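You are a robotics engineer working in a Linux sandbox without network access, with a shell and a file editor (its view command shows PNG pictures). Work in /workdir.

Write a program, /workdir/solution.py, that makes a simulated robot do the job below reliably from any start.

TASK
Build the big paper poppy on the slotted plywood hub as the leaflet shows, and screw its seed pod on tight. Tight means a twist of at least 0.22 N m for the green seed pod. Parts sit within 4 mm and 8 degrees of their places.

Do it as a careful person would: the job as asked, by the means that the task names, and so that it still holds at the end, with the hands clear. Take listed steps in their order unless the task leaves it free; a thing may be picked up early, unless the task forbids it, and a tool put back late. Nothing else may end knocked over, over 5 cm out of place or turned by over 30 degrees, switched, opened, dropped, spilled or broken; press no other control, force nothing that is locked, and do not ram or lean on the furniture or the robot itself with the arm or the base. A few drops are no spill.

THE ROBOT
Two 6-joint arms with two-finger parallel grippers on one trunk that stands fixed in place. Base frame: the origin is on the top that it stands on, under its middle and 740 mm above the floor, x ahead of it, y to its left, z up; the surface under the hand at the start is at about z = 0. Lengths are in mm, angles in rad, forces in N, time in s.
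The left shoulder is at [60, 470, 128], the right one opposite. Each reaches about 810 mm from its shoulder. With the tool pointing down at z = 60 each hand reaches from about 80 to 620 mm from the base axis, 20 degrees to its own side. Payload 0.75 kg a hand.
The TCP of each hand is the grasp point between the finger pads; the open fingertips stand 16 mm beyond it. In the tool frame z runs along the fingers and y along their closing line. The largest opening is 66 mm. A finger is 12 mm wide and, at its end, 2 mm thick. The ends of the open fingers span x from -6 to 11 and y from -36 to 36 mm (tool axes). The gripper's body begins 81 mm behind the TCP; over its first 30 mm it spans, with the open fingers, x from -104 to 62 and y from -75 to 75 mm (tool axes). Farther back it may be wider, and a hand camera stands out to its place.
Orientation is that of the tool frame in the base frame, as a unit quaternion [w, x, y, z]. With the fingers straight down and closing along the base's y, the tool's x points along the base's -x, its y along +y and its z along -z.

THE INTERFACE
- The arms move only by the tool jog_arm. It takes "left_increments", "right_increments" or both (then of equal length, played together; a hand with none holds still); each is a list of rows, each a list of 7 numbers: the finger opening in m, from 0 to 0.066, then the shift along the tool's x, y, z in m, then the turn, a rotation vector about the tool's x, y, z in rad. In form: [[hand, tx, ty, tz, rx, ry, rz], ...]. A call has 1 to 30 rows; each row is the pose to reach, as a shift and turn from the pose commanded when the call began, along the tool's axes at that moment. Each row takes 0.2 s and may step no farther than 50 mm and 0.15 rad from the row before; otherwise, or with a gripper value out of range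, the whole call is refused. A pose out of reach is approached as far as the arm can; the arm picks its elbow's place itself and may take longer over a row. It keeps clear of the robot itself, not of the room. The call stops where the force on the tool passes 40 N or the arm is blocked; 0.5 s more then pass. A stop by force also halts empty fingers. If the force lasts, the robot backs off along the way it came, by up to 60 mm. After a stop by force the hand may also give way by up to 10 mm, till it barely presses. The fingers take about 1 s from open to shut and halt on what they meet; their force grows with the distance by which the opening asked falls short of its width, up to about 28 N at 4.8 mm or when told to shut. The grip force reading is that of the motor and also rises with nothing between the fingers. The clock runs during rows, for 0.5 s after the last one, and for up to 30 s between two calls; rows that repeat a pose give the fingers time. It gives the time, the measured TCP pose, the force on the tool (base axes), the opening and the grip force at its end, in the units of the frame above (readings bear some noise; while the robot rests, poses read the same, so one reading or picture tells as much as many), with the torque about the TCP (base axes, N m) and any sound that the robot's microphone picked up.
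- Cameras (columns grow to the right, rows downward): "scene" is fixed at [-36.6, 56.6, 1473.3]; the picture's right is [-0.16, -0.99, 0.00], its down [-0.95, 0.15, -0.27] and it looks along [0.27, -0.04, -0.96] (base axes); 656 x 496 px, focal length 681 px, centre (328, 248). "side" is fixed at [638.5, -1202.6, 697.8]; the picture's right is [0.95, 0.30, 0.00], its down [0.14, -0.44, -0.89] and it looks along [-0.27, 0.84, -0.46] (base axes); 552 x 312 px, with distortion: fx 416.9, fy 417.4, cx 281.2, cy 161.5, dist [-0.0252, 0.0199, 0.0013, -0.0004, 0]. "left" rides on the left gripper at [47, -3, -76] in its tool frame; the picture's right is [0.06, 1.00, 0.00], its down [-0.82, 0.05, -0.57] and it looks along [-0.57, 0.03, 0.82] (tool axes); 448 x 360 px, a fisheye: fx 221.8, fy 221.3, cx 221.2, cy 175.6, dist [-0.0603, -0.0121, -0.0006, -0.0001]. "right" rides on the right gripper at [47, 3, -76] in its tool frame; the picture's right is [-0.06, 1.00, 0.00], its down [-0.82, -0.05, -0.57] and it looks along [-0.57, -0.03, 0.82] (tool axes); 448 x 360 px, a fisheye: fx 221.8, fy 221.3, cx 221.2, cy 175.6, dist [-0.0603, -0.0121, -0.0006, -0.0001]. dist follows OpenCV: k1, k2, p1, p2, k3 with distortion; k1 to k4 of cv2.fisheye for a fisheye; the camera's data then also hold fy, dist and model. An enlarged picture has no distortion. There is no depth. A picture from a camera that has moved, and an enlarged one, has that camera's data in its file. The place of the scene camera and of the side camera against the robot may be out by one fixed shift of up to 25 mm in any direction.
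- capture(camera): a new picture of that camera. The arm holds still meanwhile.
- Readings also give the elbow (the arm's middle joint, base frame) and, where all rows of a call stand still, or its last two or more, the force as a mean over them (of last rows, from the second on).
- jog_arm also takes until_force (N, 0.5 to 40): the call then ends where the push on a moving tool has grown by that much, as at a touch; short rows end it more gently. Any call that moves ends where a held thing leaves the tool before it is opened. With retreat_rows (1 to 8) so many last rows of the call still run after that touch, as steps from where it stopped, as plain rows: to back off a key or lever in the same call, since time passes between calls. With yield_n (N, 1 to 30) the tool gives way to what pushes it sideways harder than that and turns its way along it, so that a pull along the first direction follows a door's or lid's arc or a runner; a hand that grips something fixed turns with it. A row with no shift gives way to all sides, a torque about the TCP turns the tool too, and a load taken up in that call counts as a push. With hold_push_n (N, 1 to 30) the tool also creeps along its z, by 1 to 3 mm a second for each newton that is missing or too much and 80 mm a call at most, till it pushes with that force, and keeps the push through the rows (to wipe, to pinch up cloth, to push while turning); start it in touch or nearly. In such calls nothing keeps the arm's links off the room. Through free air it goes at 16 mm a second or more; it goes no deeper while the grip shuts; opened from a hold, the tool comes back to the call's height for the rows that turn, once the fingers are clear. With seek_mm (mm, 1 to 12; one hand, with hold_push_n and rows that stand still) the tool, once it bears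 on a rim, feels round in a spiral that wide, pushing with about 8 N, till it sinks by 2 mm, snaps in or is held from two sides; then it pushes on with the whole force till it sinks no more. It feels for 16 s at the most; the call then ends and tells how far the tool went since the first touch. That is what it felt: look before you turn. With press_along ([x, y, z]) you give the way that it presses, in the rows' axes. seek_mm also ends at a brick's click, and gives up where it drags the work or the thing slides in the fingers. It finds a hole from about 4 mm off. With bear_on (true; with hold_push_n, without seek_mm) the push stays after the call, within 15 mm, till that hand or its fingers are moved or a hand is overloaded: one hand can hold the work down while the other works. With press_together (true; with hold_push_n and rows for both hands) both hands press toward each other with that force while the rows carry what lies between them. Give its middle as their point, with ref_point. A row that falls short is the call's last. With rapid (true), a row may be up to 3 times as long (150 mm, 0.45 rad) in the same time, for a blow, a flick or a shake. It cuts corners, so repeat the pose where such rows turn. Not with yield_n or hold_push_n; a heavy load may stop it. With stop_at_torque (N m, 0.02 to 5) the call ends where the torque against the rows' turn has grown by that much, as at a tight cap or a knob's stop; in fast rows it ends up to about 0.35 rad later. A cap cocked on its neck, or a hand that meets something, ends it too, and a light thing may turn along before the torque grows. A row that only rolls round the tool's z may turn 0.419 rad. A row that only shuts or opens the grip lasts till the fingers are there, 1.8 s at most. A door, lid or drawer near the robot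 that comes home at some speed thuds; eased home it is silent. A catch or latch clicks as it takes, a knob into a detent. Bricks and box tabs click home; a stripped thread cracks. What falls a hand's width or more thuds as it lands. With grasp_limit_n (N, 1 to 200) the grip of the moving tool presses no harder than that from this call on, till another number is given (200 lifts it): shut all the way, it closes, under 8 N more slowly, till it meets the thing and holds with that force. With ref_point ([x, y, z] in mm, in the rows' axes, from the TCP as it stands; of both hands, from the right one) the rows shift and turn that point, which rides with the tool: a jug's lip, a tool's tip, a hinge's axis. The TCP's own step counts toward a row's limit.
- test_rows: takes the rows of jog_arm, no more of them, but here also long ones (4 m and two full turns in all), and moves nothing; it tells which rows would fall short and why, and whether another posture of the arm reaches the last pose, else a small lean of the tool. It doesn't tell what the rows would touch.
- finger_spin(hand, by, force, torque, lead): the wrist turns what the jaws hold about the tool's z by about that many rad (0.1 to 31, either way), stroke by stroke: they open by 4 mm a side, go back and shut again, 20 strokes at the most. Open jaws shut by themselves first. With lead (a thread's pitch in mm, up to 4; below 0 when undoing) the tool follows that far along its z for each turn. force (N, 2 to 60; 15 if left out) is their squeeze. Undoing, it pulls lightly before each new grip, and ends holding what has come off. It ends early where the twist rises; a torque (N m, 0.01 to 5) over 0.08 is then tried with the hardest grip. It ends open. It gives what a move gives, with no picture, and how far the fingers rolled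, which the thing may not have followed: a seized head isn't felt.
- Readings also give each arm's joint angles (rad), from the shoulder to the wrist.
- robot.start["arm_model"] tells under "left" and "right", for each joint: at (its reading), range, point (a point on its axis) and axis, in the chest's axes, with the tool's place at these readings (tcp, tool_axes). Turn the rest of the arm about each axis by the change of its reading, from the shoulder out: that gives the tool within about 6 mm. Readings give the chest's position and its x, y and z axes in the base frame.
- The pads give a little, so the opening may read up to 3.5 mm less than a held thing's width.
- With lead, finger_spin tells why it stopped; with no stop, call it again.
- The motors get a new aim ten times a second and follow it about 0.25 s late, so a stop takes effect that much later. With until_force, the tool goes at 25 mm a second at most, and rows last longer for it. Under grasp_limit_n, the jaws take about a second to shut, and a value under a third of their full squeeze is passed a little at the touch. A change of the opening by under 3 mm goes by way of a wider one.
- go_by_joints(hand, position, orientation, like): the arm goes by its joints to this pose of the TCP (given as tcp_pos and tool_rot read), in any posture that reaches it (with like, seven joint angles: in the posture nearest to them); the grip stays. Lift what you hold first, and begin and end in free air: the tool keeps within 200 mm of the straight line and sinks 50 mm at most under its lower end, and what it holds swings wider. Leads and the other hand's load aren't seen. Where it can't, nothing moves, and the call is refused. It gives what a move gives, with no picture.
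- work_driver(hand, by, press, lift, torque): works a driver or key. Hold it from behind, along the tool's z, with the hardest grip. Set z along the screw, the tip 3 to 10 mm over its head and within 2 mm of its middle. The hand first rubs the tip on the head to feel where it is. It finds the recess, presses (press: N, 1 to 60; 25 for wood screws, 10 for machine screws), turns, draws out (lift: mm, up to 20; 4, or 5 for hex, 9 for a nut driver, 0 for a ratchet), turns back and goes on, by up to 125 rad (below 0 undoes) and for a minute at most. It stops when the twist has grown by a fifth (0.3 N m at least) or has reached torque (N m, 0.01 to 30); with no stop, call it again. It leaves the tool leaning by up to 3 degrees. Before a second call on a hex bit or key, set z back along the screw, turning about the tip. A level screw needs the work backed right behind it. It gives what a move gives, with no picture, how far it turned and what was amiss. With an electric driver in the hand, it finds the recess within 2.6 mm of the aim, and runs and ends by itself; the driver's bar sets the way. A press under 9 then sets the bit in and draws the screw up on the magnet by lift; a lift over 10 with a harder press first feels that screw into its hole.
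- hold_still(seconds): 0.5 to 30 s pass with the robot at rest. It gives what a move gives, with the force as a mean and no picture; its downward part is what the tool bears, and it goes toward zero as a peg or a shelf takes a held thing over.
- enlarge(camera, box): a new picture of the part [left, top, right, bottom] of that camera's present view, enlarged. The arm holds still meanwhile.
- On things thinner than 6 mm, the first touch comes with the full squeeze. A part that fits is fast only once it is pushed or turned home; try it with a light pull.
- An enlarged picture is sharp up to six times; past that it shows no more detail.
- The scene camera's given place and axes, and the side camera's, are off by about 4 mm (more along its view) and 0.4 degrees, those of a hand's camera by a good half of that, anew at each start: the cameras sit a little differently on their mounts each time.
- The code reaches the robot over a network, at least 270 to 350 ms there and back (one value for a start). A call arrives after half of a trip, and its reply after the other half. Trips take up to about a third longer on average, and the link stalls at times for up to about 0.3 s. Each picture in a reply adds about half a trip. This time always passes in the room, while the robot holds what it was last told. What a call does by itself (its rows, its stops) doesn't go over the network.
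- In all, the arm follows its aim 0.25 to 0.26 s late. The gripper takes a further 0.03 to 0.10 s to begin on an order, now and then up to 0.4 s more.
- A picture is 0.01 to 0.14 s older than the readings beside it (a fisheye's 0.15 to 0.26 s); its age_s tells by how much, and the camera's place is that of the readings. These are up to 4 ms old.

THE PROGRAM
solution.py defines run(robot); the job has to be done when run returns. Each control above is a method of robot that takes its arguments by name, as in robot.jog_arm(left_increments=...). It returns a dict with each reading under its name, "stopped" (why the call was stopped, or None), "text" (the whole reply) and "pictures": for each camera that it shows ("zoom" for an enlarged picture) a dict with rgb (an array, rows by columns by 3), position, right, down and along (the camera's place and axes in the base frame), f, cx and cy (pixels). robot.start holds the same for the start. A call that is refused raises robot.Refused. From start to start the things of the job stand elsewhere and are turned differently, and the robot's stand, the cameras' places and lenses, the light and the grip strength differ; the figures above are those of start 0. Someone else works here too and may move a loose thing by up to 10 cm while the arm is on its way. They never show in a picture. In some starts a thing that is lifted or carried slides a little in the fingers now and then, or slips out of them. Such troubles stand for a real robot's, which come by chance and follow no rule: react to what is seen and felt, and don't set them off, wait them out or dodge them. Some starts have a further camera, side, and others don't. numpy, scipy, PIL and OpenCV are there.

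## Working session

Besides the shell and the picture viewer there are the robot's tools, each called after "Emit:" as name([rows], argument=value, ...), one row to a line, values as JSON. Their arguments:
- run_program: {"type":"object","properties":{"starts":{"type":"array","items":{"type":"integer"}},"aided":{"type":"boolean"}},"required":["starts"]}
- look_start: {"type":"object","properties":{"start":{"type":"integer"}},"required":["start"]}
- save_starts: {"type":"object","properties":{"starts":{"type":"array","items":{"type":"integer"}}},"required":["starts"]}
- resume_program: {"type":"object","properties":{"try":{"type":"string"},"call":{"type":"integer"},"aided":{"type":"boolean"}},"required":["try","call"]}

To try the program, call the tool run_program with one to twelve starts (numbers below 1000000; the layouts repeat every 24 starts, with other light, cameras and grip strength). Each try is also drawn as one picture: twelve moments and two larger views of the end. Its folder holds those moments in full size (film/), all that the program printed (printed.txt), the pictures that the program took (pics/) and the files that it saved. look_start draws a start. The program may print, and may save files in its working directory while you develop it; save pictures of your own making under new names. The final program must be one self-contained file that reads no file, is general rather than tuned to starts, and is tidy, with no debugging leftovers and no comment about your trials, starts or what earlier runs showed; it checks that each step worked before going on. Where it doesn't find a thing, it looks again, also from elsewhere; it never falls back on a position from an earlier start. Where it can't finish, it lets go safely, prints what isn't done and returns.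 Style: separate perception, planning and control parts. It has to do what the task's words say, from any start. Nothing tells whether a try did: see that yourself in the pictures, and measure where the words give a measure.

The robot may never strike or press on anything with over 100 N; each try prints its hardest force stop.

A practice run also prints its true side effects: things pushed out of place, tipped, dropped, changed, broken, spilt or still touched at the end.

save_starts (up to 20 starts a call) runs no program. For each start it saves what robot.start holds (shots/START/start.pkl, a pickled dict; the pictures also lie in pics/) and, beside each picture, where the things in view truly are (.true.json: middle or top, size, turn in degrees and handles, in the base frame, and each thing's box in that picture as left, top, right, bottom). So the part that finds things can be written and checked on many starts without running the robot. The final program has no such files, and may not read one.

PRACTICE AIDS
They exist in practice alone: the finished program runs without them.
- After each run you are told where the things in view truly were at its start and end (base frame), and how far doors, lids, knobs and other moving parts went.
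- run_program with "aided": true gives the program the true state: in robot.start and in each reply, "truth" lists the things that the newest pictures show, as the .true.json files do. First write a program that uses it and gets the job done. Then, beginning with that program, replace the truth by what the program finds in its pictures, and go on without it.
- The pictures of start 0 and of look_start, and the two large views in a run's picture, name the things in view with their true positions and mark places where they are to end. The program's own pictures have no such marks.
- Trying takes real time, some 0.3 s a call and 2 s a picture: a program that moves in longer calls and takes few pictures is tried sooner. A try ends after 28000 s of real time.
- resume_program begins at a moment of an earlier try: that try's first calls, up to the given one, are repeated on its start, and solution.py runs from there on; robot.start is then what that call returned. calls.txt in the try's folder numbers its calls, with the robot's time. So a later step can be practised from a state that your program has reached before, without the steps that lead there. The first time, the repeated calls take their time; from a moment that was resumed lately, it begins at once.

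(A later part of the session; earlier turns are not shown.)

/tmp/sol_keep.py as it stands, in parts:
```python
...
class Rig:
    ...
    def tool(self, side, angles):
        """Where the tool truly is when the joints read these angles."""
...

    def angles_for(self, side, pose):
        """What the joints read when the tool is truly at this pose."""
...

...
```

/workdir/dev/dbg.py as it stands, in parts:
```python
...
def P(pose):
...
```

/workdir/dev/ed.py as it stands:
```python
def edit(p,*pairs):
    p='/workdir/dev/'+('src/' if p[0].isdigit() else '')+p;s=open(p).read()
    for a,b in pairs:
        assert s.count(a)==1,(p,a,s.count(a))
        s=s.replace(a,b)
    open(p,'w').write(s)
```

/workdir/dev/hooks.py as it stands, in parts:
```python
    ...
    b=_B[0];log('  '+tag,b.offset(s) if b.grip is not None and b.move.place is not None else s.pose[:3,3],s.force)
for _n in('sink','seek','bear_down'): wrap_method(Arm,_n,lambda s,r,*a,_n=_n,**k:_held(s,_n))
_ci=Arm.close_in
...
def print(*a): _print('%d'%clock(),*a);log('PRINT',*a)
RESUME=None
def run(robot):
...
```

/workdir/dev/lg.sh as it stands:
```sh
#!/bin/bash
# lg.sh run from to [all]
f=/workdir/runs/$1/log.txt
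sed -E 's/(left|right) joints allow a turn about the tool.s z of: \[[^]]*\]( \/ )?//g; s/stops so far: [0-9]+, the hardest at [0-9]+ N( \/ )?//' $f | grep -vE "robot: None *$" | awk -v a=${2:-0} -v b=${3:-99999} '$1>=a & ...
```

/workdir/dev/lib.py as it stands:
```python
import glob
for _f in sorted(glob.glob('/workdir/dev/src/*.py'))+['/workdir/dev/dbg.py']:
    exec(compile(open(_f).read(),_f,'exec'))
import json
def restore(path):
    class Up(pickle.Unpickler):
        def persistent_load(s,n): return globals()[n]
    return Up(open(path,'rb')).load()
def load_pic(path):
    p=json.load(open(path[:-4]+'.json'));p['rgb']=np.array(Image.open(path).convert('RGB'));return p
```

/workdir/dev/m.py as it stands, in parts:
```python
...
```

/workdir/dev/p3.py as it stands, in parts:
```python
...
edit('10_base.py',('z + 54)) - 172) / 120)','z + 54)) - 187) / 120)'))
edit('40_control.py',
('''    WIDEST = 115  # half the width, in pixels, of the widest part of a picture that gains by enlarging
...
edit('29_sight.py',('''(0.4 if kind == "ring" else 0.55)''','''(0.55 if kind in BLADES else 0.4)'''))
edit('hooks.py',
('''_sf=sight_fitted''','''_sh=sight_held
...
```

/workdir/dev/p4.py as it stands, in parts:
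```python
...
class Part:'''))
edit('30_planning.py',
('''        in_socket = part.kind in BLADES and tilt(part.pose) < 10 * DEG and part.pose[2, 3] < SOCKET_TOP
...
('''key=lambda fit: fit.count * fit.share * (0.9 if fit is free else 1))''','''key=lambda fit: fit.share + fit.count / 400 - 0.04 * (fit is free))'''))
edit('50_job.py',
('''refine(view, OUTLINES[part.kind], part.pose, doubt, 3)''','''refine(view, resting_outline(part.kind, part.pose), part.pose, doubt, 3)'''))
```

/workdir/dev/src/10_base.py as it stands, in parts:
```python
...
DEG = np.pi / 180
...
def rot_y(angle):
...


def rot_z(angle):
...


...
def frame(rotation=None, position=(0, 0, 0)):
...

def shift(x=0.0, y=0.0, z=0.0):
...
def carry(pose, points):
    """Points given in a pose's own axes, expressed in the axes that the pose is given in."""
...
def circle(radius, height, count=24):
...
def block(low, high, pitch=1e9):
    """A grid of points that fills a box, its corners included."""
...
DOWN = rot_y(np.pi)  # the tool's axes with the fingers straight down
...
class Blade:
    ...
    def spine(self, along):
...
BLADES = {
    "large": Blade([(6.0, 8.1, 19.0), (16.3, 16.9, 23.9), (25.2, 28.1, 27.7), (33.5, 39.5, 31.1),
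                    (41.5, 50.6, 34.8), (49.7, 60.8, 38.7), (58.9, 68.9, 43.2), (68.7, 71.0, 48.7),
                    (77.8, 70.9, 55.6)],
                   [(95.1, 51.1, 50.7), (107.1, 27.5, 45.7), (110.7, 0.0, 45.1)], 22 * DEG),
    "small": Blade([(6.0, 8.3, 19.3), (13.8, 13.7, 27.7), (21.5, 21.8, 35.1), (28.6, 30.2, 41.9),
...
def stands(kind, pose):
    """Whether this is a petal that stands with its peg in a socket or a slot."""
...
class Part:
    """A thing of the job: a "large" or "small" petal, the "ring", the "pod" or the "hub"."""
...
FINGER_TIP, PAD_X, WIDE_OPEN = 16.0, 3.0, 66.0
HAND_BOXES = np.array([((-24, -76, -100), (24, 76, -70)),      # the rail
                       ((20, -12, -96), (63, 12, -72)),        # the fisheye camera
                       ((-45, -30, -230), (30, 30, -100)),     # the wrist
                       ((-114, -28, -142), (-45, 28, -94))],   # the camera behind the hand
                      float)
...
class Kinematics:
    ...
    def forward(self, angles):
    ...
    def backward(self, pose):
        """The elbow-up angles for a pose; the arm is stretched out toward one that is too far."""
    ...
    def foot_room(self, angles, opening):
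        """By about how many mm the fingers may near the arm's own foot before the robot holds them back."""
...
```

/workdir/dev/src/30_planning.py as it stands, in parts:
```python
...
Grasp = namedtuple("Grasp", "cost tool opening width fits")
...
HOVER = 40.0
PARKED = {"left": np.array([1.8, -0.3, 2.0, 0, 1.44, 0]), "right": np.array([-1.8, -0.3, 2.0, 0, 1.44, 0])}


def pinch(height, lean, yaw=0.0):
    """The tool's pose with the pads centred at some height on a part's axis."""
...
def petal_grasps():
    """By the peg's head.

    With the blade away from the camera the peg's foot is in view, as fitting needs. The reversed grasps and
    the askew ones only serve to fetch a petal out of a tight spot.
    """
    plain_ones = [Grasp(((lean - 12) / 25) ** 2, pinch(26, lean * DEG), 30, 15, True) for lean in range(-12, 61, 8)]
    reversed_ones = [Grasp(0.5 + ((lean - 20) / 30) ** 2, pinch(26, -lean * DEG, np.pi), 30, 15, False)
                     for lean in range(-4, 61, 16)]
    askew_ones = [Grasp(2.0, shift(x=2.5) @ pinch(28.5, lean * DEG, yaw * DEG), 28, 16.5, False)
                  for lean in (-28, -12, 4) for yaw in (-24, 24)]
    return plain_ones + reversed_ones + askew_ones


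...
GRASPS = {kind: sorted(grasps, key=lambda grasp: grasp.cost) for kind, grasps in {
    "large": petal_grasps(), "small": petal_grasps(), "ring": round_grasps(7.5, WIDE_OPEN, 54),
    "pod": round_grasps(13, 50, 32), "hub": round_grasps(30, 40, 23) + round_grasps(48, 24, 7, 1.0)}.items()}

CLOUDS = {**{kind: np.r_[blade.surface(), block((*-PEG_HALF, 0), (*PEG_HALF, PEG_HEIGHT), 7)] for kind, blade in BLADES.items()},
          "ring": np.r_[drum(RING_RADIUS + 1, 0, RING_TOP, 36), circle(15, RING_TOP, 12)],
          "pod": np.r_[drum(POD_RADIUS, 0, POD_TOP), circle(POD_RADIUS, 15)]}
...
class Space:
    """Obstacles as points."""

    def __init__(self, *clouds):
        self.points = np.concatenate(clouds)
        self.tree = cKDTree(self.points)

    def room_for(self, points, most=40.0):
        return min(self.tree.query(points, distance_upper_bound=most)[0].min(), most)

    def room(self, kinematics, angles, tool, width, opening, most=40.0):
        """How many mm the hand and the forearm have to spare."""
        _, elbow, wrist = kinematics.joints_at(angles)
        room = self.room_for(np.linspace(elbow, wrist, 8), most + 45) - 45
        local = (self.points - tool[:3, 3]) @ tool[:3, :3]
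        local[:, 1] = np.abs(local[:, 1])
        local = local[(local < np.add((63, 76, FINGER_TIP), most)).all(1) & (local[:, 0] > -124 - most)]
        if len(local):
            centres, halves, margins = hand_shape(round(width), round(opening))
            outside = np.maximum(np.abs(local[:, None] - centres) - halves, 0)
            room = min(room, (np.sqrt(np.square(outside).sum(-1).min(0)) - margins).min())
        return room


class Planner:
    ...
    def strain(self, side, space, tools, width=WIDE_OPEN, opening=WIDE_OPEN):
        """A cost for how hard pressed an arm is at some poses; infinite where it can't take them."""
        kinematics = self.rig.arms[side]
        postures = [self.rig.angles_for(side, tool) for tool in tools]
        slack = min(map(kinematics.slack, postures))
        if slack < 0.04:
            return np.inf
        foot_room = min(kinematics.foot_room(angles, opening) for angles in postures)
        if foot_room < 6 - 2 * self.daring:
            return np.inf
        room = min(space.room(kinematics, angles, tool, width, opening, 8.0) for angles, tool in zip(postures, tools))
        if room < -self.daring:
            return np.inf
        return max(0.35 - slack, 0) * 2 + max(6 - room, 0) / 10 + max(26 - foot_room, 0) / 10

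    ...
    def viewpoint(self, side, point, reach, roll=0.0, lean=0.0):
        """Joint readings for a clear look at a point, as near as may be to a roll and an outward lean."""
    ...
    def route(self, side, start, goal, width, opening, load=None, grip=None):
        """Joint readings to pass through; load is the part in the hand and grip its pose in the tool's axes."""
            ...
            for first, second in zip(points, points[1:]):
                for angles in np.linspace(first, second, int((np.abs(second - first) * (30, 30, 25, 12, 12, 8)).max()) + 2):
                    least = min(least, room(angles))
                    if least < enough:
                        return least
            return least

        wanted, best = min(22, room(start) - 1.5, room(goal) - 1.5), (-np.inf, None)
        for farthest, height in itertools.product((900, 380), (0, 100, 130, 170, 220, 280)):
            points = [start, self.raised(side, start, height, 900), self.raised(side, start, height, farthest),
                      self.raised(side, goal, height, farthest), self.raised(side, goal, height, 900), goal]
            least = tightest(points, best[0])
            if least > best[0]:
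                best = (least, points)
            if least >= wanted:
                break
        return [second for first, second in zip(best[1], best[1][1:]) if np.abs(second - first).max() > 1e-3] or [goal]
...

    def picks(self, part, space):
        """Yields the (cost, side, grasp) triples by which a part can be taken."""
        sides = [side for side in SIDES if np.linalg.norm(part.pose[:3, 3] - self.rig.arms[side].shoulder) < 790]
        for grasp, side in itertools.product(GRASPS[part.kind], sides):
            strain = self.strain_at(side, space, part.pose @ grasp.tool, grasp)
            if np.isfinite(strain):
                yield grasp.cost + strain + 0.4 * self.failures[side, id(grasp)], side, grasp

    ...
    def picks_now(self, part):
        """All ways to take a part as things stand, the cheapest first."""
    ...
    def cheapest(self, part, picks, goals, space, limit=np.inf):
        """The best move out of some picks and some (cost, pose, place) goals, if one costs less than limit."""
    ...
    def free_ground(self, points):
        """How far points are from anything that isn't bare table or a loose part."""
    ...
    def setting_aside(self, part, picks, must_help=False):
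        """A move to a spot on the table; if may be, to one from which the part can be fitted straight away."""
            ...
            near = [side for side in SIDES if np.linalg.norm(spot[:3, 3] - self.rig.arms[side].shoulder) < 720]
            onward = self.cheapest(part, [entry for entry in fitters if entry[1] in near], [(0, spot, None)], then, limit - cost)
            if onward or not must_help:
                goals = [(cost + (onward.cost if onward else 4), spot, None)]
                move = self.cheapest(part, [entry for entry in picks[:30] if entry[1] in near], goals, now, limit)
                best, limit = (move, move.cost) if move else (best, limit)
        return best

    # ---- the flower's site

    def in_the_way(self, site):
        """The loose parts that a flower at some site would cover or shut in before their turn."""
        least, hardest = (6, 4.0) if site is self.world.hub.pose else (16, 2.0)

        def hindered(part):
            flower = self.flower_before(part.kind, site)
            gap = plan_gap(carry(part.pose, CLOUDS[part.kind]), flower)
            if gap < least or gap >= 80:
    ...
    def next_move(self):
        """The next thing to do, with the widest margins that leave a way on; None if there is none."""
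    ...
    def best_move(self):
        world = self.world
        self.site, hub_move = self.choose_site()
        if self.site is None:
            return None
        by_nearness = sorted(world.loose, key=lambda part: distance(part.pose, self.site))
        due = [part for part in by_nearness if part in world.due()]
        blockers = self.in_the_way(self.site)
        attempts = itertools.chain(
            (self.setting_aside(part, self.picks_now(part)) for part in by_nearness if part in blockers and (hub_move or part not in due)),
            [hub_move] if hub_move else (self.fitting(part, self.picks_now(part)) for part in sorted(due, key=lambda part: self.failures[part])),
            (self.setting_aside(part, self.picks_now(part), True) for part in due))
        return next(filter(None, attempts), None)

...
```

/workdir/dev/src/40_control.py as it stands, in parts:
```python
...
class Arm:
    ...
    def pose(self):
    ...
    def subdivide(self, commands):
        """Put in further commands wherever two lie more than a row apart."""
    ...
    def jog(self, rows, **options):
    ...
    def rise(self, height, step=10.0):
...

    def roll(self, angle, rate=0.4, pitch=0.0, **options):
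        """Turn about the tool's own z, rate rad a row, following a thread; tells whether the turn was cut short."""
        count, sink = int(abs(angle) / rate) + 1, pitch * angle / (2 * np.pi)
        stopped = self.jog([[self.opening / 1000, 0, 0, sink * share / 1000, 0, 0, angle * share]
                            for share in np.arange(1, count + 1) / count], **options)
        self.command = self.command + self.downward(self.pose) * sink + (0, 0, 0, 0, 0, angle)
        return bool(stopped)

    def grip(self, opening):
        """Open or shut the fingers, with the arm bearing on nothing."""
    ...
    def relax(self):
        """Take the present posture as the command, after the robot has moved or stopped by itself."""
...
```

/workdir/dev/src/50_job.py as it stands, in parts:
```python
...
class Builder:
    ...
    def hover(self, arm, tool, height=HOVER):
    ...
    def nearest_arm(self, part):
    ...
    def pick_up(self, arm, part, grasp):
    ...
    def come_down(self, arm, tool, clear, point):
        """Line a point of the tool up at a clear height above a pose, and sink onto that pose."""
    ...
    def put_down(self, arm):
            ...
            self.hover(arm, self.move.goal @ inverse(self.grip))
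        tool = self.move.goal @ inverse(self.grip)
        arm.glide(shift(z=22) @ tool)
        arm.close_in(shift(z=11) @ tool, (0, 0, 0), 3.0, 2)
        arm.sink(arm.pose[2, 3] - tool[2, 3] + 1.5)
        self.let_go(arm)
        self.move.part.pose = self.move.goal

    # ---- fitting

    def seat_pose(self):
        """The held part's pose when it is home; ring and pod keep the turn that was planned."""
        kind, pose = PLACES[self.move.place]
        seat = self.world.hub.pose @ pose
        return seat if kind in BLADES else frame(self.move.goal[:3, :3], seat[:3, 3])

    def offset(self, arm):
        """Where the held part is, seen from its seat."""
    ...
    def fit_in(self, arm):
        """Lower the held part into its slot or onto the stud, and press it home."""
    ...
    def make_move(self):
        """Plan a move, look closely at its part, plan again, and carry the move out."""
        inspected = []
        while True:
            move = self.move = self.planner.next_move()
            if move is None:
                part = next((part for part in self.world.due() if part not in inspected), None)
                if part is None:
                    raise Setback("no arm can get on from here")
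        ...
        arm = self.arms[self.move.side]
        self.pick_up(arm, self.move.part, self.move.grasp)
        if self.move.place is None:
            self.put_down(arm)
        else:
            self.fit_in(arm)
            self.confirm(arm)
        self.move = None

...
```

```bash
cd /workdir/dev; ./lg.sh 031_start14 717 737 all; ls ../runs/031_start14/film; grep -n -E "^ *(13[2-7])\b" ../runs/031_start9/calls.txt | cut -c1-300; head -c 600 ../runs/031_start9/calls.txt
```

```text
 717 SURVEY 13 missing [] hub [238.6 -28.1 0.0 | yaw 0.7 tilt 0.0]
 717 PLAN right small [175.0 -356.9 3.9 | yaw -54.0 tilt 41.0]->None [155.3 -240.8 3.9 | yaw 160.0 tilt 41.0] cost 4.9 lean 12
 723     f120_sight_loose sh0.99/119 [178.8 -349.4 5.7 | yaw -30.6 tilt 45.9] d (1.4 0.6 0.4 deg, -1.28 0.71 1.40 mm)
 723     f121_sight_loose sh0.59/70 [175.8 -351.9 3.8 | yaw -47.3 tilt 41.4] d (2.1 1.0 0.9 deg, -0.31 0.69 0.97 mm)
 723     f122_sight_loose sh0.66/79 [175.9 -351.8 4.0 | yaw -47.2 tilt 41.5] d (2.2 1.0 0.7 deg, -0.57 0.80 1.35 mm)
 723   inspected [178.8 -349.4 5.7 | yaw -30.6 tilt 45.9] T[159.7 -369.2 11.7 | yaw -30.0 tilt 46.0]
 723 PLAN right small [178.8 -349.4 5.7 | yaw -30.6 tilt 45.9]->None [155.3 -240.8 3.9 | yaw 160.0 tilt 41.0] cost 5.0 lean 28
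 728     f123_pick_up sh0.97/77 [178.3 -351.5 6.5 | yaw -29.5 tilt 46.6] d (-0.2 1.0 0.5 deg, 0.09 -1.21 1.97 mm)
 734   close_in [0.2, -0.3, -0.5]
 734    robot: stopped in row 4 (right hand): the force on the tool passed its limit at 43 N (the readings are from after the stop); the commande 
 737 PRINT Setback: the right arm stopped: stopped in row 4 (right hand): the force on the tool passed its limit at 43 N (the readings are from after the stop); the commanded pose is now the measured 
00_0s.png
01_55s.png
02_94s.png
03_143s.png
04_226s.png
05_308s.png
06_451s.png
07_535s.png
08_642s.png
09_746s.png
10_832s.png
11_949s.png
132:132 268.7 s jog_arm
133:133 270.2 s jog_arm
134:134 271.2 s go_by_joints
135:135 271.5 s capture
136:136 275.7 s jog_arm
137:137 276.7 s go_by_joints
1 1.0 s go_by_joints
2 2.0 s go_by_joints
3 9.3 s jog_arm
4 10.8 s jog_arm
5 11.8 s go_by_joints
6 16.4 s jog_arm
7 17.5 s go_by_joints
8 17.8 s capture
9 27.5 s jog_arm
10 30.9 s jog_arm
11 31.3 s enlarge
12 31.7 s capture
13 34.8 s jog_arm
14 35.1 s enlarge
15 40.6 s jog_arm
16 40.9 s enlarge
17 41.3 s capture
18 46.8 s jog_arm
19 49.0 s jog_arm
20 49.4 s enlarge
21 49.8 s capture
22 56.1 s jog_arm
23 60.5 s jog_arm
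24 61.6 s go_by_joints
25 67.5 s jog_arm
26 67.8 s enlarge
27 68.2 s capture
28 71.3 s jog_arm
29 71.6 s enlarge
30 76.5 s jog_arm
31 76.8 s enlarge
32 77.3 s capture
33 83.3 s j
```

```bash
cd /workdir/dev; ls ../runs/031_start9/pics | sed -n 1,200p | tr '\n' ' ' | cut -c1-900; python3 m.py o 3 0.9 ../runs/031_start14/f120_sight_loose.jpg ../runs/031_start14/f123_pick_up.jpg ../runs/031_start14/film/10_832s.png ../runs/031_start9/s05.png ../runs/031_start9/film/03*.png ../runs/031_start9/film/04*.png
```

```text
000_left.json 000_left.png 000_right.json 000_right.png 000_scene.json 000_scene.png 000_side.json 000_side.png 010_scene.json 010_scene.png 014_zoom.json 014_zoom.png 015_left.json 015_left.png 018_zoom.json 018_zoom.png 021_zoom.json 021_zoom.png 022_left.json 022_left.png 026_zoom.json 026_zoom.png 027_left.json 027_left.png 035_zoom.json 035_zoom.png 036_right.json 036_right.png 038_zoom.json 038_zoom.png 041_zoom.json 041_zoom.png 042_right.json 042_right.png 046_zoom.json 046_zoom.png 047_right.json 047_right.png 051_scene.json 051_scene.png 052_scene.json 052_scene.png 055_zoom.json 055_zoom.png 056_right.json 056_right.png 058_zoom.json 058_zoom.png 059_right.json 059_right.png 078_scene.json 078_scene.png 082_zoom.json 082_zoom.png 084_zoom.json 084_zoom.png 095_zoom.json 095_zoom.png 096_zoom.json 096_zoom.png 097_zoom.json 097_zoom.png 098_right.json 098_right.png 102_zoom.jso
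```

View /workdir/v/o.png

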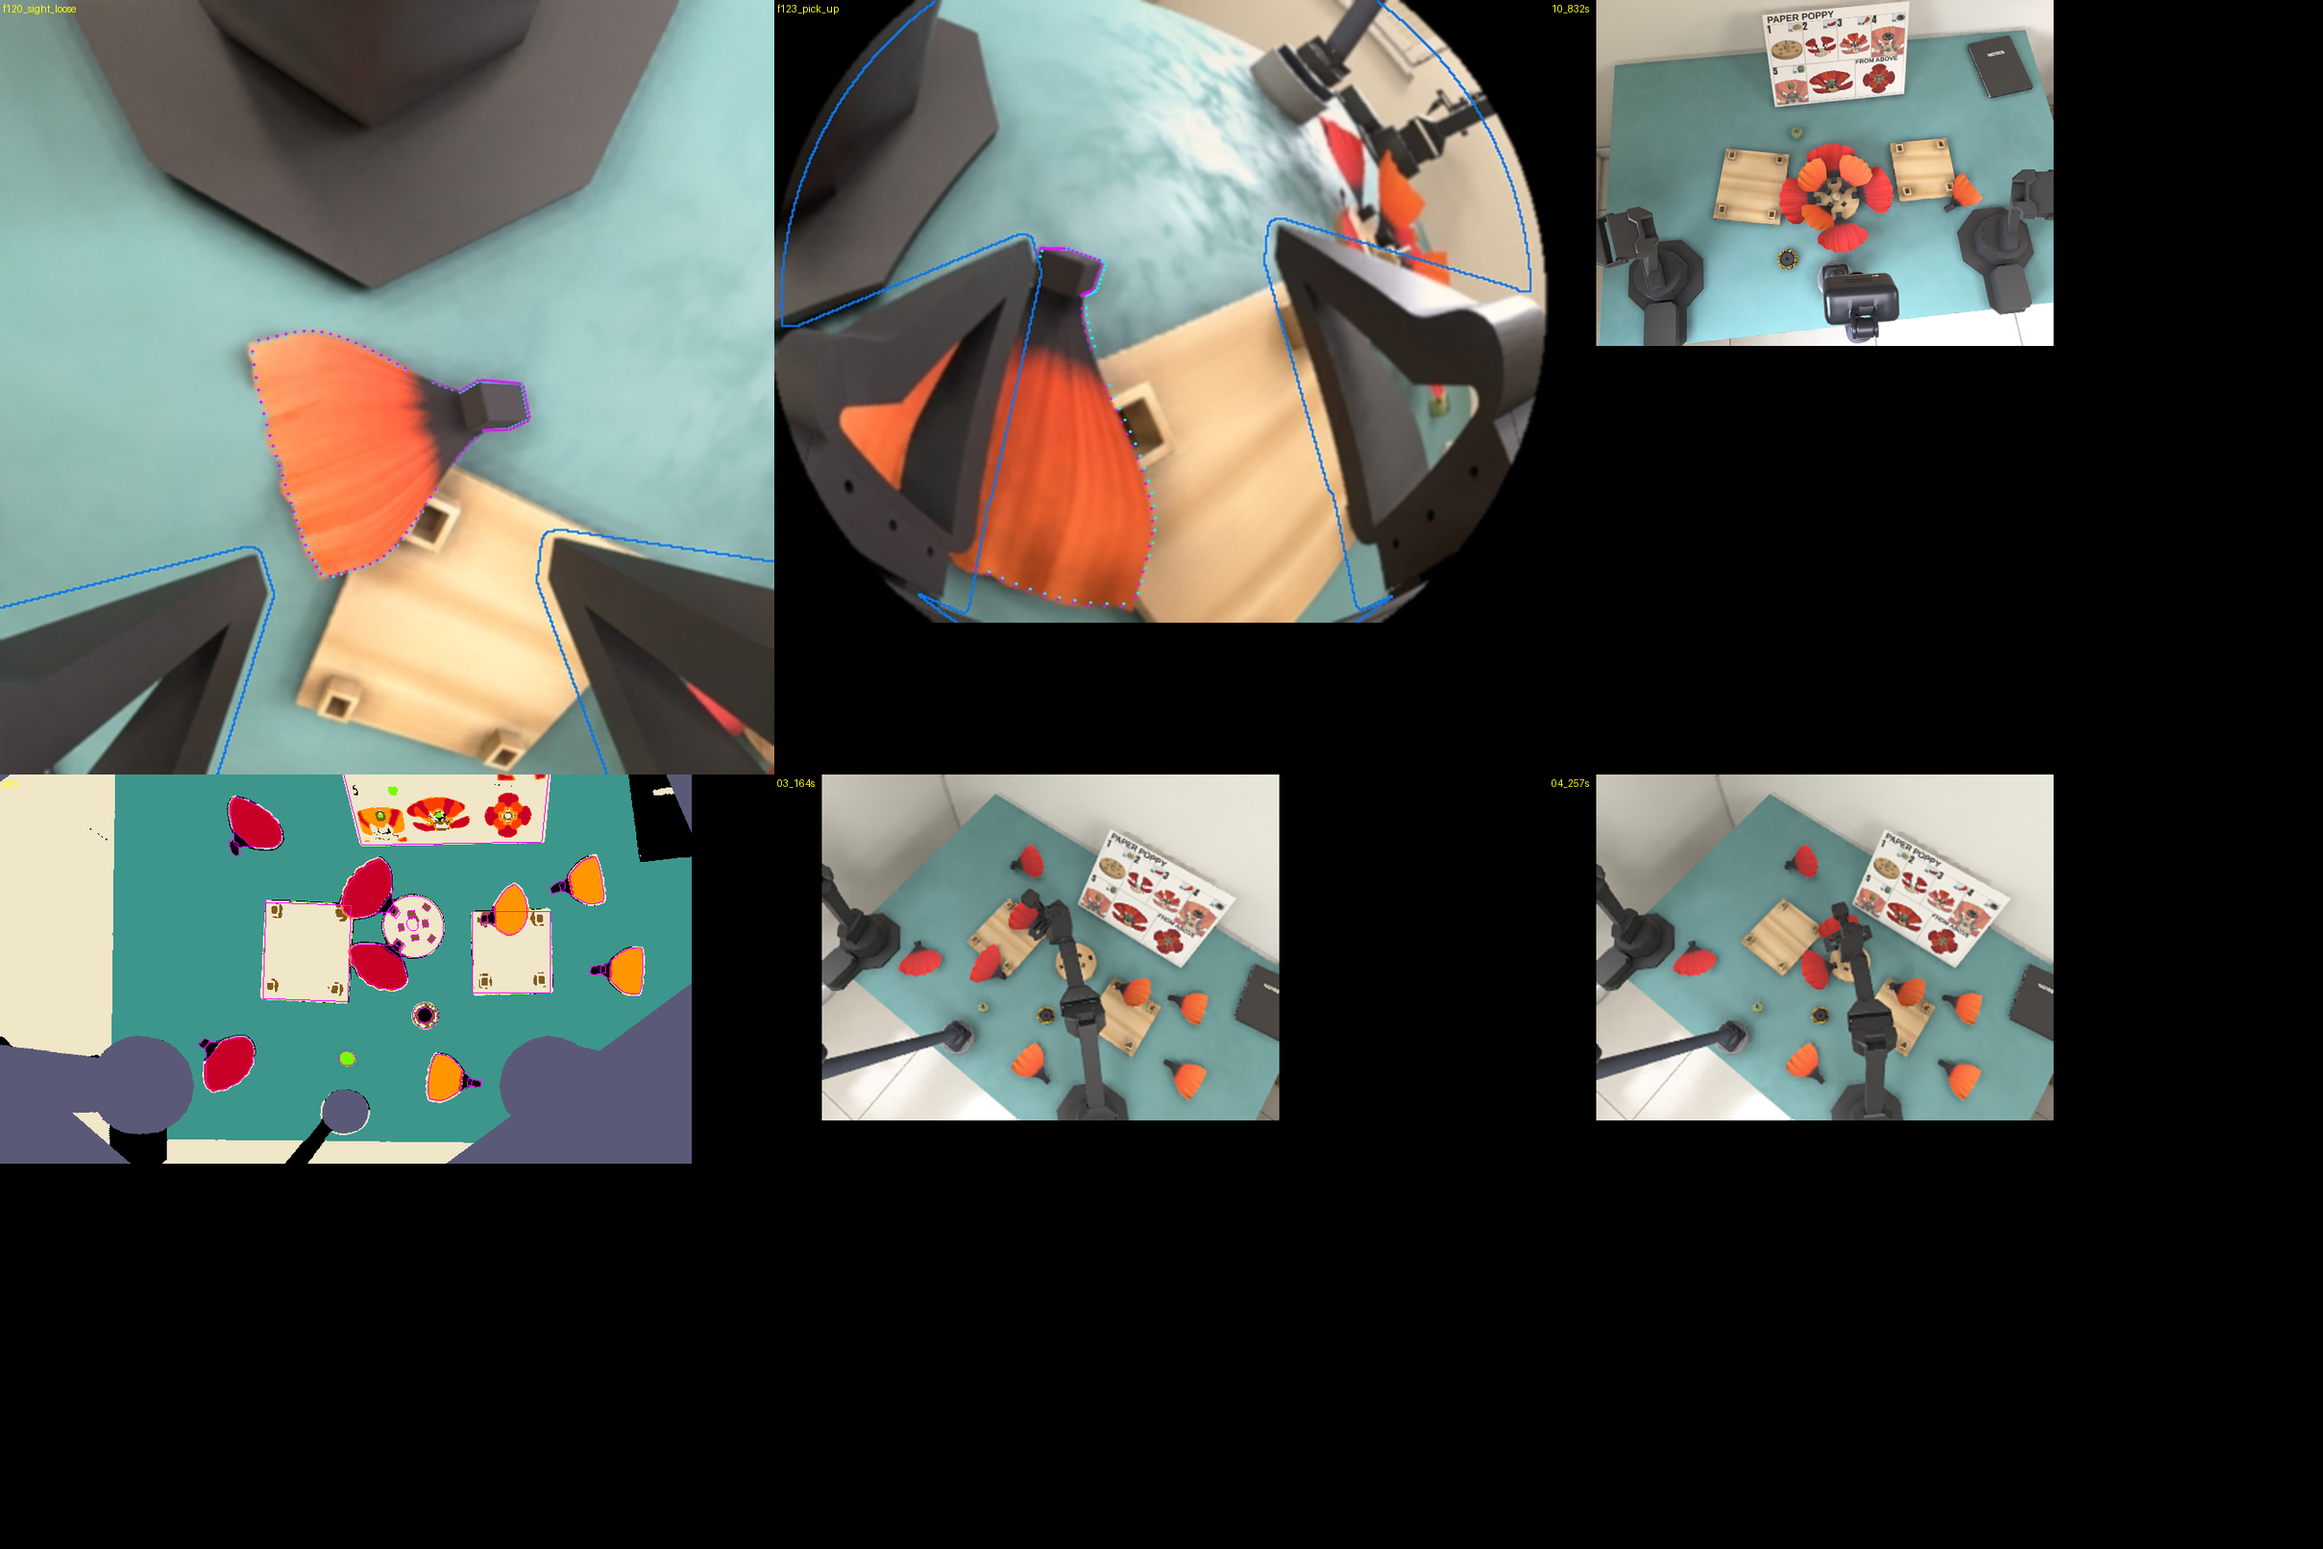

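```bash
cd /workdir/dev; cat > a_9.py <<'E'
from lib import *
b,start=restore('/workdir/runs/031_start9/state0131.pkl')
arm=b.arms['left'];print(arm.angles,arm.command)
part=min(b.world.loose,key=lambda p:np.linalg.norm(p.pose[:2,3]-(601,256)))
m=b.planner.next_move();print(m.part is part)
roll=b.rig.angles_for('left',part.pose@m.grasp.tool)[5]
middle = carry(part.pose, CLOUDS[part.kind].mean(0) * (0.8, 1, 1))
a=b.planner.viewpoint('left',middle,135,roll);print(a)
r=b.planner.route('left',arm.angles,a,66,66);print(np.array(r))
c=arm.subdivide(r)
for i,q in enumerate(c): print(i+1,q,arm.kin.forward(q)[:3,3])
E
python3 a_9.py | head -40; grep -h "force on the tool passed" ../runs/02[4-7]*/log.txt ../runs/031*/log.txt | grep robot: | cut -c1-110 | sort | uniq | head -20
```

```text
[ 1.81 -0.3   1.98  0.    1.44  0.  ] [ 1.81 -0.32  1.97  0.    1.44  0.  ]
True
[-0.4   0.77  0.67  0.06  1.56 -2.78]
[[-0.4   0.77  0.67  0.06  1.56 -2.78]]
1 [ 1.74 -0.28  1.93  0.    1.45 -0.09] [ 12.89 749.09 210.77]
2 [ 1.66 -0.24  1.88  0.    1.45 -0.19] [ 32.79 764.07 213.81]
3 [ 1.58 -0.21  1.84  0.01  1.45 -0.28] [ 54.71 777.58 216.43]
4 [ 1.51 -0.17  1.79  0.01  1.46 -0.38] [ 78.52 789.38 218.62]
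5 [ 1.43 -0.13  1.75  0.01  1.46 -0.48] [104.1  799.24 220.38]
6 [ 1.35 -0.09  1.7   0.01  1.47 -0.57] [131.26 806.94 221.72]
7 [ 1.28 -0.06  1.66  0.01  1.47 -0.67] [159.82 812.29 222.64]
8 [ 1.2  -0.02  1.61  0.02  1.47 -0.76] [189.57 815.1  223.13]
9 [ 1.13  0.02  1.57  0.02  1.48 -0.86] [220.25 815.23 223.2 ]
10 [ 1.05  0.06  1.52  0.02  1.48 -0.95] [251.63 812.52 222.86]
11 [ 0.97  0.09  1.48  0.02  1.49 -1.05] [283.42 806.88 222.1 ]
12 [ 0.9   0.13  1.43  0.02  1.49 -1.15] [315.34 798.22 220.93]
13 [ 0.82  0.17  1.39  0.03  1.49 -1.24] [347.09 786.49 219.36]
14 [ 0.75  0.21  1.34  0.03  1.5  -1.34] [378.37 771.66 217.39]
15 [ 0.67  0.24  1.3   0.03  1.5  -1.43] [408.87 753.75 215.02]
16 [ 0.59  0.28  1.25  0.03  1.51 -1.53] [438.27 732.79 212.27]
17 [ 0.52  0.32  1.21  0.03  1.51 -1.63] [466.26 708.85 209.14]
18 [ 0.44  0.36  1.16  0.04  1.51 -1.72] [492.55 682.06 205.63]
19 [ 0.36  0.39  1.12  0.04  1.52 -1.82] [516.83 652.53 201.77]
20 [ 0.29  0.43  1.07  0.04  1.52 -1.91] [538.83 620.44 197.54]
21 [ 0.21  0.47  1.03  0.04  1.53 -2.01] [558.28 585.98 192.97]
22 [ 0.14  0.51  0.98  0.04  1.53 -2.11] [574.92 549.38 188.06]
23 [ 0.06  0.54  0.94  0.05  1.54 -2.2 ] [588.53 510.9  182.83]
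24 [-0.02  0.58  0.89  0.05  1.54 -2.3 ] [598.92 470.81 177.28]
25 [-0.09  0.62  0.85  0.05  1.54 -2.39] [605.9  429.4  171.43]
26 [-0.17  0.66  0.8   0.05  1.55 -2.49] [609.32 386.99 165.28]
27 [-0.24  0.69  0.76  0.05  1.55 -2.59] [609.08 343.91 158.85]
28 [-0.32  0.73  0.71  0.06  1.56 -2.68] [605.09 300.51 152.15]
29 [-0.4   0.77  0.67  0.06  1.56 -2.78] [597.31 257.13 145.19]
 271    robot: stopped in row 11 (left hand): the force on the tool passed its limit at 40 N (the readings are
 734    robot: stopped in row 4 (right hand): the force on the tool passed its limit at 43 N (the readings are
 763    robot: stopped in row 4 (right hand): the force on the tool passed its limit at 45 N (the readings are
 820    robot: stopped in row 4 (right hand): the force on the tool passed its limit at 44 N (the readings are
 849    robot: stopped in row 4 (right hand): the force on the tool passed its limit at 41 N (the readings are
 869    robot: stopped (right hand): the force on the tool passed its limit at 44 N (the readings are from aft
 878    robot: stopped in row 4 (right hand): the force on the tool passed its limit at 42 N (the readings are
 909    robot: stopped in row 4 (right hand): the force on the tool passed its limit at 46 N (the readings are
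 938    robot: stopped in row 4 (right hand): the force on the tool passed its limit at 45 N (the readings are
 964    robot: stopped (right hand): the force on the tool passed its limit at 56 N (the readings are from aft
1057    robot: stopped (right hand): the force on the tool passed its limit at 40 N (the readings are from aft
```

```bash
cd /workdir/dev; ls ../runs/031_start9/pics | awk -F_ '$1>=134 && $1<=150' | tr '\n' ' '; python3 m.py o 2 1.2 ../runs/031_start9/pics/000_scene.png ../runs/031_start9/pics/000_side.png $(ls ../runs/031_start9/pics/1[345]*_scene.png | head -2)
```

```text
141_zoom.json 141_zoom.png 142_right.json 142_right.png 143_zoom.json 143_zoom.png 144_zoom.json 144_zoom.png 145_right.json 145_right.png 149_zoom.json 149_zoom.png 150_right.json 150_right.png ls: cannot access '../runs/031_start9/pics/1[345]*_scene.png': No such file or directory
```

View /workdir/v/o.png

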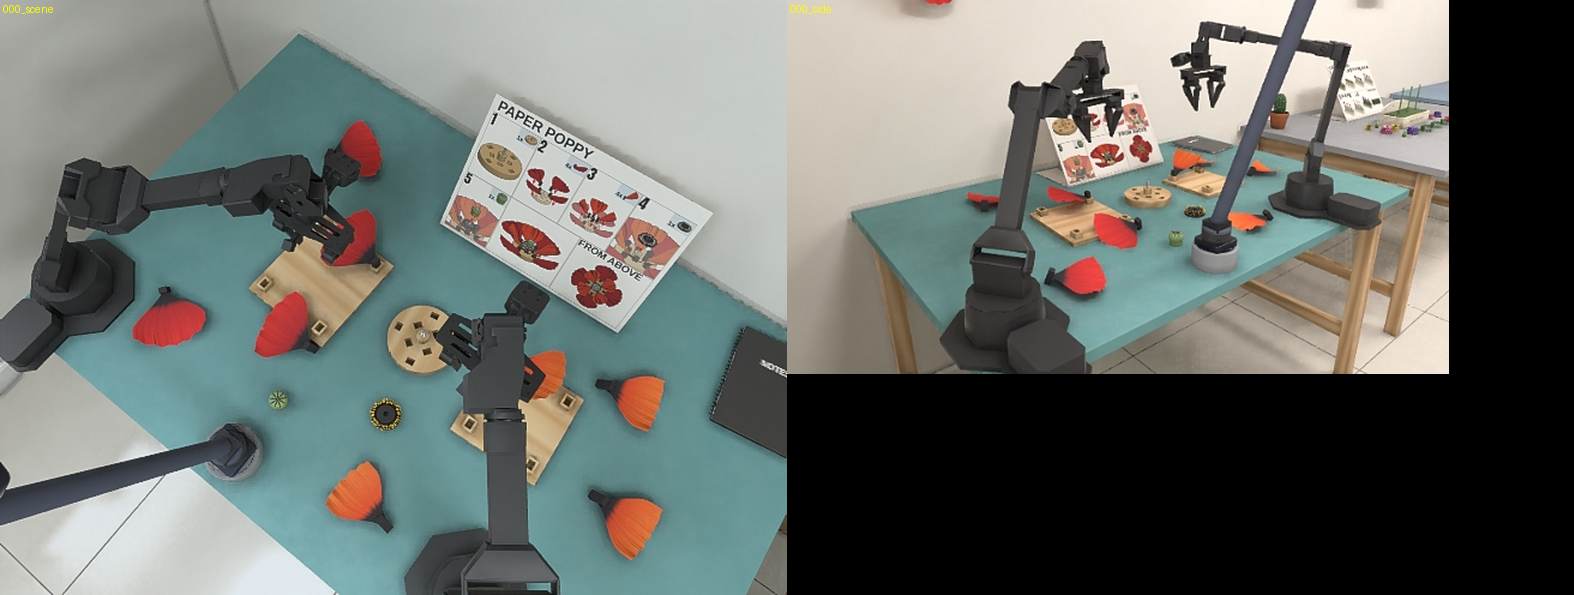

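```bash
cd /workdir/dev; cat > a_wall.py <<'E'
from lib import *
st=pickle.load(open('/workdir/shots/9/start.pkl','rb'));p=st['pictures']['scene']
def ray(u,v):
    return np.array(p['along'])+np.array(p['right'])*(u-p['cx'])/p['f']+np.array(p['down'])*(v-p['cy'])/p['f']
c=np.array(p['position'])
def onz(u,v,z=0): r=ray(u/1.2,v/1.2);return c+r*(z-c[2])/r[2]
print('corner',onz(300,34),'left edge',onz(160,165),onz(60,355),'back',onz(700,270))
x=onz(300,34)[0]+10
for u,v in((205,0),(238,85)):
    r=ray(u/1.2,v/1.2);print(c+r*(x-c[0])/r[0])
T=pickle.load(open('truth.pkl','rb'))
print([(n,[t['centre'][:2] for t in T[n] if t['name']=='leaflet']) for n in range(24)])
for n in range(24):
    ps=np.array([t['centre'][:2] for t in T[n] if 'petal' in t['name']]);print(n,ps[:,1].max(),ps[:,1].min(),ps[:,0].max(),end=' | ')
E
python3 a_wall.py
```

```text
corner [837.85 544.65   0.  ] left edge [365.06 558.56   0.  ] [-69.26 411.15   0.  ] back [ 844.41 -523.49    0.  ]
[ 847.85  907.12 -107.97]
[ 847.85  889.33 -437.75]
[(0, [[682.0, 4.0]]), (1, [[702.0, -70.0]]), (2, [[683.0, 13.0]]), (3, [[696.0, -151.0]]), (4, [[704.0, -14.0]]), (5, [[683.0, 39.0]]), (6, [[646.0, 45.0]]), (7, [[686.0, 7.0]]), (8, [[636.0, 35.0]]), (9, [[712.0, -230.0]]), (10, [[671.0, 129.0]]), (11, [[709.0, 170.0]]), (12, [[666.0, 190.0]]), (13, [[647.0, 51.0]]), (14, [[663.0, -78.0]]), (15, []), (16, [[667.0, 69.0]]), (17, [[712.0, 49.0]]), (18, [[655.0, -223.0]]), (19, [[656.0, 112.0]]), (20, [[700.0, 62.0]]), (21, [[701.0, 95.0]]), (22, [[699.0, -68.0]]), (23, [[607.0, 148.0]])]
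0 356.0 -406.0 519.0 | 1 410.0 -476.0 507.0 | 2 499.0 -445.0 458.0 | 3 375.0 -565.0 565.0 | 4 476.0 -433.0 586.0 | 5 413.0 -510.0 457.0 | 6 495.0 -399.0 570.0 | 7 477.0 -416.0 588.0 | 8 530.0 -368.0 573.0 | 9 285.0 -616.0 635.0 | 10 539.0 -406.0 544.0 | 11 617.0 -326.0 525.0 | 12 593.0 -273.0 541.0 | 13 505.0 -522.0 492.0 | 14 394.0 -400.0 481.0 | 15 549.0 -328.0 540.0 | 16 603.0 -327.0 483.0 | 17 505.0 -368.0 537.0 | 18 343.0 -538.0 526.0 | 19 588.0 -320.0 546.0 | 20 591.0 -311.0 528.0 | 21 488.0 -382.0 471.0 | 22 511.0 -375.0 617.0 | 23 594.0 -294.0 510.0 | 
```

```bash
cd /workdir/dev; cat > a_16.py <<'E'
from lib import *
for run,stf,xy in (('031_start16','state0321.pkl',(85,355)),('031_start14','state0406.pkl',(178,-350))):
    b,start=restore(f'/workdir/runs/{run}/{stf}')
    part=min(b.world.loose,key=lambda p:np.linalg.norm(p.pose[:2,3]-xy));arm=b.nearest_arm(part);k=arm.kin
    print(run,(b.rig.joint_errors[arm.side]/DEG).round(1),arm.centre,arm.band)
    for g in GRASPS[part.kind]:
        t=part.pose@g.tool;a=b.rig.angles_for(arm.side,t);a2=b.rig.angles_for(arm.side,shift(z=28)@t)
        low=carry(t,np.concatenate([block(*x) for x in HAND_BOXES]))[:,2].min()
        if k.foot_room(a,g.opening)>-12: print('  fits',g.fits,'lean %.0f'%np.degrees(np.arcsin(g.tool[0,2])),'cost %.1f'%g.cost,'foot %.1f %.1f true-frame %.1f'%(k.foot_room(a,g.opening),k.foot_room(a2,g.opening),k.foot_room(k.backward(t),g.opening)),'low %.0f'%low)
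E
python3 a_16.py
```

```text
031_start16 [-1.3  0.2 -0.1  3.  -3.1 -1.4] [-0.    0.02 -0.   -0.    0.   -0.  ] [0.01 0.01 0.01 0.   0.   0.  ]
  fits False lean -25 cost 2.0 foot -1.8 -4.2 true-frame 8.9 low 6
  fits False lean -11 cost 2.0 foot -5.3 -7.9 true-frame 7.0 low 49
  fits False lean 4 cost 2.0 foot -9.5 -11.2 true-frame -3.6 low 82
031_start14 [ 0.1 -0.2  0.2 -0.3 -1.2 -0. ] [ 0.    0.01  0.   -0.   -0.    0.  ] [0.01 0.01 0.01 0.   0.   0.  ]
  fits False lean -25 cost 2.0 foot 10.0 16.5 true-frame 9.7 low -24
  fits False lean -11 cost 2.0 foot -4.5 4.7 true-frame -4.9 low 10
```

```bash
cd /workdir/dev; python3 - <<'E'
from ed import edit
edit('30_planning.py',
('''    """By the peg's head.

    With the blade away from the camera the peg's foot is in view, as fitting needs. The reversed grasps and
    the askew ones only serve to fetch a petal out of a tight spot.
    """
    plain_ones = [Grasp(((lean - 12) / 25) ** 2, pinch(26, lean * DEG), 30, 15, True) for lean in range(-12, 61, 8)]
    reversed_ones = [Grasp(0.5 + ((lean - 20) / 30) ** 2, pinch(26, -lean * DEG, np.pi), 30, 15, False)
                     for lean in range(-4, 61, 16)]
    askew_ones = [Grasp(2.0, shift(x=2.5) @ pinch(28.5, lean * DEG, yaw * DEG), 28, 16.5, False)
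                  for lean in (-28, -12, 4) for yaw in (-24, 24)]
    return plain_ones + reversed_ones + askew_ones
''','''    """By the peg's head. With the blade away from the camera the peg's foot is in view, as fitting needs."""
    return ([Grasp(((lean - 12) / 25) ** 2, pinch(26, lean * DEG), 30, 15, True) for lean in range(-12, 61, 8)]
            + [Grasp(0.5 + ((lean - 20) / 30) ** 2, pinch(26, -lean * DEG, np.pi), 30, 15, False)
               for lean in range(-4, 61, 16)])


def petal_pins(blade):
    """With the shut fingertips on the spine of a lying petal, to slide it along."""
    return [Grasp(along + lean / 40, frame(rot_y(lean * DEG - blade.rest_pitch) @ rot_z(yaw * DEG) @ DOWN, blade.spine(along))
                  @ shift(-PAD_X, 0, -FINGER_TIP), 0, 0, False)
            for along in (0.35, 0.55) for lean in (0, 15) for yaw in (0, 90, 180, 270)]
'''),
('''CLOUDS = {**''','''PINS = {kind: petal_pins(blade) for kind, blade in BLADES.items()}

CLOUDS = {**'''),
('''PARKED = {"left": np.array([1.8, -0.3, 2.0, 0, 1.44, 0]), "right": np.array([-1.8, -0.3, 2.0, 0, 1.44, 0])}
''','''PARKED = {"left": np.array([1.8, -0.42, 2.08, 0, 1.48, 0]), "right": np.array([-1.8, -0.42, 2.08, 0, 1.48, 0])}
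WORKROOM = np.array([800.0, 865.0])  # how far ahead and to each side a hand may go; walls may stand beyond
HAND_CORNERS = np.concatenate([block(*box) for box in HAND_BOXES])
'''),
('''    """Obstacles as points."""
''','''    """Obstacles as points, besides the table and the walls."""
'''),
('''        room = self.room_for(np.linspace(elbow, wrist, 8), most + 45) - 45
''','''        corners = carry(tool, HAND_CORNERS)
        room = min(self.room_for(np.linspace(elbow, wrist, 8), most + 45) - 45,
                   corners[:, 2].min() - 12, (WORKROOM - np.abs(corners[:, :2])).min())
'''),
('''        if foot_room < 6 - 2 * self.daring:''','''        if foot_room < 12 - 2 * self.daring:'''),
('max(26 - foot_room, 0) / 10','max(30 - foot_room, 0) / 10'),
('itertools.product((900, 380), (0,','itertools.product((900, 380, 240), (0,'),
('''    def picks(self, part, space):
        """Yields the (cost, side, grasp) triples by which a part can be taken."""
''','''    def picks(self, part, space, grasps=GRASPS):
        """Yields the (cost, side, grasp) triples by which a part can be taken."""
'''),
('itertools.product(GRASPS[part.kind], sides)','itertools.product(grasps[part.kind], sides)'),
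('''    # ---- the flower's site
''','''    def dragging(self, part):
        """A move that slides a lying petal out of a spot where it can't be gripped."""
        if part.kind not in BLADES or stands(part.kind, part.pose) or self.picks_now(part):
            return None
        space, points = self.space(part), carry(part.pose, CLOUDS[part.kind])
        taken = cKDTree(space.points[:, :2])

        def overlap(step):
            return np.mean(taken.query((points + step)[:, :2])[0] < 7)

        goals = []
        for step in np.concatenate([circle(length, 0, 16) for length in (40, 65, 90)]):
            if max(overlap(step * share) for share in (0.3, 0.6, 1)) < overlap(0) + 0.1 and self.free_ground(points.mean(0) + step):
                goal = shift(*step) @ part.pose
                onward = min((entry[0] for entry in self.picks(Part(part.kind, goal), space)), default=np.inf)
                goals.append((onward + 20 * overlap(step) + np.linalg.norm(step) / 100, goal, None))
        return self.cheapest(part, list(self.picks(part, space, PINS)), goals, space)

    # ---- the flower's site
'''),
('''            (self.setting_aside(part, self.picks_now(part), True) for part in due))
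''','''            (self.setting_aside(part, self.picks_now(part), True) for part in due),
            map(self.dragging, due))
'''))
edit('40_control.py',
('''    def roll(self''','''    def slide(self, step):
        """Press lightly on what lies under the shut fingertips, and take it along by a level step."""
        way, count = step @ self.pose[:3, :3] / 1000, int(np.linalg.norm(step) / 5) + 1
        rows = [np.r_[0, way * max(k, 0) / count, 0, 0, 0] for k in range(-8, count + 1)]
        self.jog(rows, hold_push_n=2, press_along=(-self.pose[2, :3]).tolist())
        self.relax()

    def roll(self'''))
edit('50_job.py',
('''    # ---- fitting
''','''    def drag(self, arm):
        """Slide a lying petal to the move's goal, under the shut fingertips."""
        part, tool = self.move.part, self.move.part.pose @ self.move.grasp.tool
        arm.grip(0)
        self.hover(arm, tool)
        self.come_down(arm, shift(z=3) @ tool, 8, (PAD_X, 0, FINGER_TIP))
        arm.slide(self.move.goal[:3, 3] - part.pose[:3, 3])
        arm.rise(HOVER, 8)
        part.pose = self.move.goal

    # ---- fitting
'''),
('''        self.pick_up(arm, self.move.part, self.move.grasp)
        if self.move.place is None:
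            self.put_down(arm)
        else:
            self.fit_in(arm)
''','''        if self.move.grasp.opening == 0:
            self.drag(arm)
        elif self.move.place is None:
            self.pick_up(arm, self.move.part, self.move.grasp)
            self.put_down(arm)
        else:
            self.pick_up(arm, self.move.part, self.move.grasp)
            self.fit_in(arm)
'''))
s=open('hooks.py').read()
s=s.replace("for _n in('sink','seek','bear_down')","for _n in('sink','seek','bear_down','slide')").replace("RESUME=None","RESUME='/workdir/runs/031_start16/state0308.pkl'")
open('hooks.py','w').write(s)
E
cat > a_16.py <<'E'
from lib import *
for run,stf in (('031_start16','state0321.pkl'),('031_start14','state0406.pkl')):
    b,start=restore(f'/workdir/runs/{run}/{stf}');t=time.time()
    m=b.planner.next_move();print(time.time()-t,b.planner.daring,m and (m.cost,P(m.part.pose),P(m.goal),m.grasp.opening,P(m.part.pose@m.grasp.tool)))
print(b.arms['left'].kin.forward(PARKED['left']))
E
python3 a_16.py; ./build.sh dbg.py hooks.py
```

```text
0.7606296539306641 0.0 (np.float64(1.6537740878360023), '[84.9 355.0 -2.4 | yaw -121.5 tilt 21.2]', '[84.9 290.0 -2.4 | yaw -121.5 tilt 21.2]', 0, '[43.2 288.9 20.5 | yaw 58.3 tilt 165.8]')
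1.262852430343628 7.0 (np.float64(5.218067113298519), '[178.3 -351.5 6.5 | yaw -29.5 tilt 46.6]', '[242.0 -415.1 6.5 | yaw -29.5 tilt 46.6]', 0, '[223.9 -413.1 26.2 | yaw -139.3 tilt 151.6]')
[[  0.23  -0.97  -0.     7.58]
 [ -0.97  -0.23   0.   695.1 ]
 [ -0.     0.    -1.   199.67]
 [  0.     0.     0.     1.  ]]
2494 ../solution.py
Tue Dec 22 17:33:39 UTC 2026
```

Emit:
resume_program(try="031_start16", call=308, aided=true)

```text
start 16: the program ran to its end; ended at 3616 s after 1425 calls; force stops 0; side effects: none; picture: runs/032_start16/film.png
truly, at the start (base frame, mm): slotted plywood hub middle [141.0, 108.0, 30.0], turned 1.0 degrees; large red petal middle [204.0, 603.0, 8.0], turned 80.0 degrees; large red petal middle [407.0, 490.0, 36.0], turned 90.0 degrees; large red petal middle [46.0, 305.0, 8.0], turned -122.0 degrees; large red petal middle [434.0, 301.0, 21.0], turned 159.0 degrees; small orange petal middle [117.0, -158.0, 9.0], turned -167.0 degrees; small orange petal middle [473.0, 85.0, 9.0], turned 94.0 degrees; small orange petal middle [170.0, -327.0, 9.0], turned 12.0 degrees; small orange petal middle [483.0, -290.0, 9.0], turned -5.0 degrees; black stamen ring middle [138.0, -40.0, 6.0], turned 103.0 degrees; green seed pod middle [307.0, 108.0, 15.0], turned -170.0 degrees; large petal board middle [321.0, 363.0, 14.0], turned -90.0 degrees; small petal board middle [304.0, -154.0, 14.0], turned -90.0 degrees; leaflet middle [667.0, 69.0, 133.0], turned -90.0 degrees
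truly, at the end (base frame, mm): slotted plywood hub middle [221.0, 55.0, 30.0], turned 50.0 degrees; large red petal middle [301.0, -14.0, 30.0], turned -40.0 degrees; large red petal middle [140.0, 123.0, 30.0], turned 140.0 degrees; large red petal middle [64.0, 292.0, 8.0], turned -119.0 degrees; large red petal middle [289.0, 136.0, 30.0], turned 50.0 degrees; small orange petal middle [117.0, -158.0, 9.0], turned -167.0 degrees; small orange petal middle [473.0, 85.0, 9.0], turned 94.0 degrees; small orange petal middle [170.0, -327.0, 9.0], turned 12.0 degrees; small orange petal middle [483.0, -290.0, 9.0], turned -5.0 degrees; black stamen ring middle [477.0, -85.0, 6.0], turned 103.0 degrees; green seed pod middle [19.0, 149.0, 15.0], turned -170.0 degrees
3615 Not done: 1 x large petal not fitted, 4 x small petal not fitted, 1 x stamen ring not fitted, 1 x seed pod not fitted, the seed pod is not screwed tight.
```

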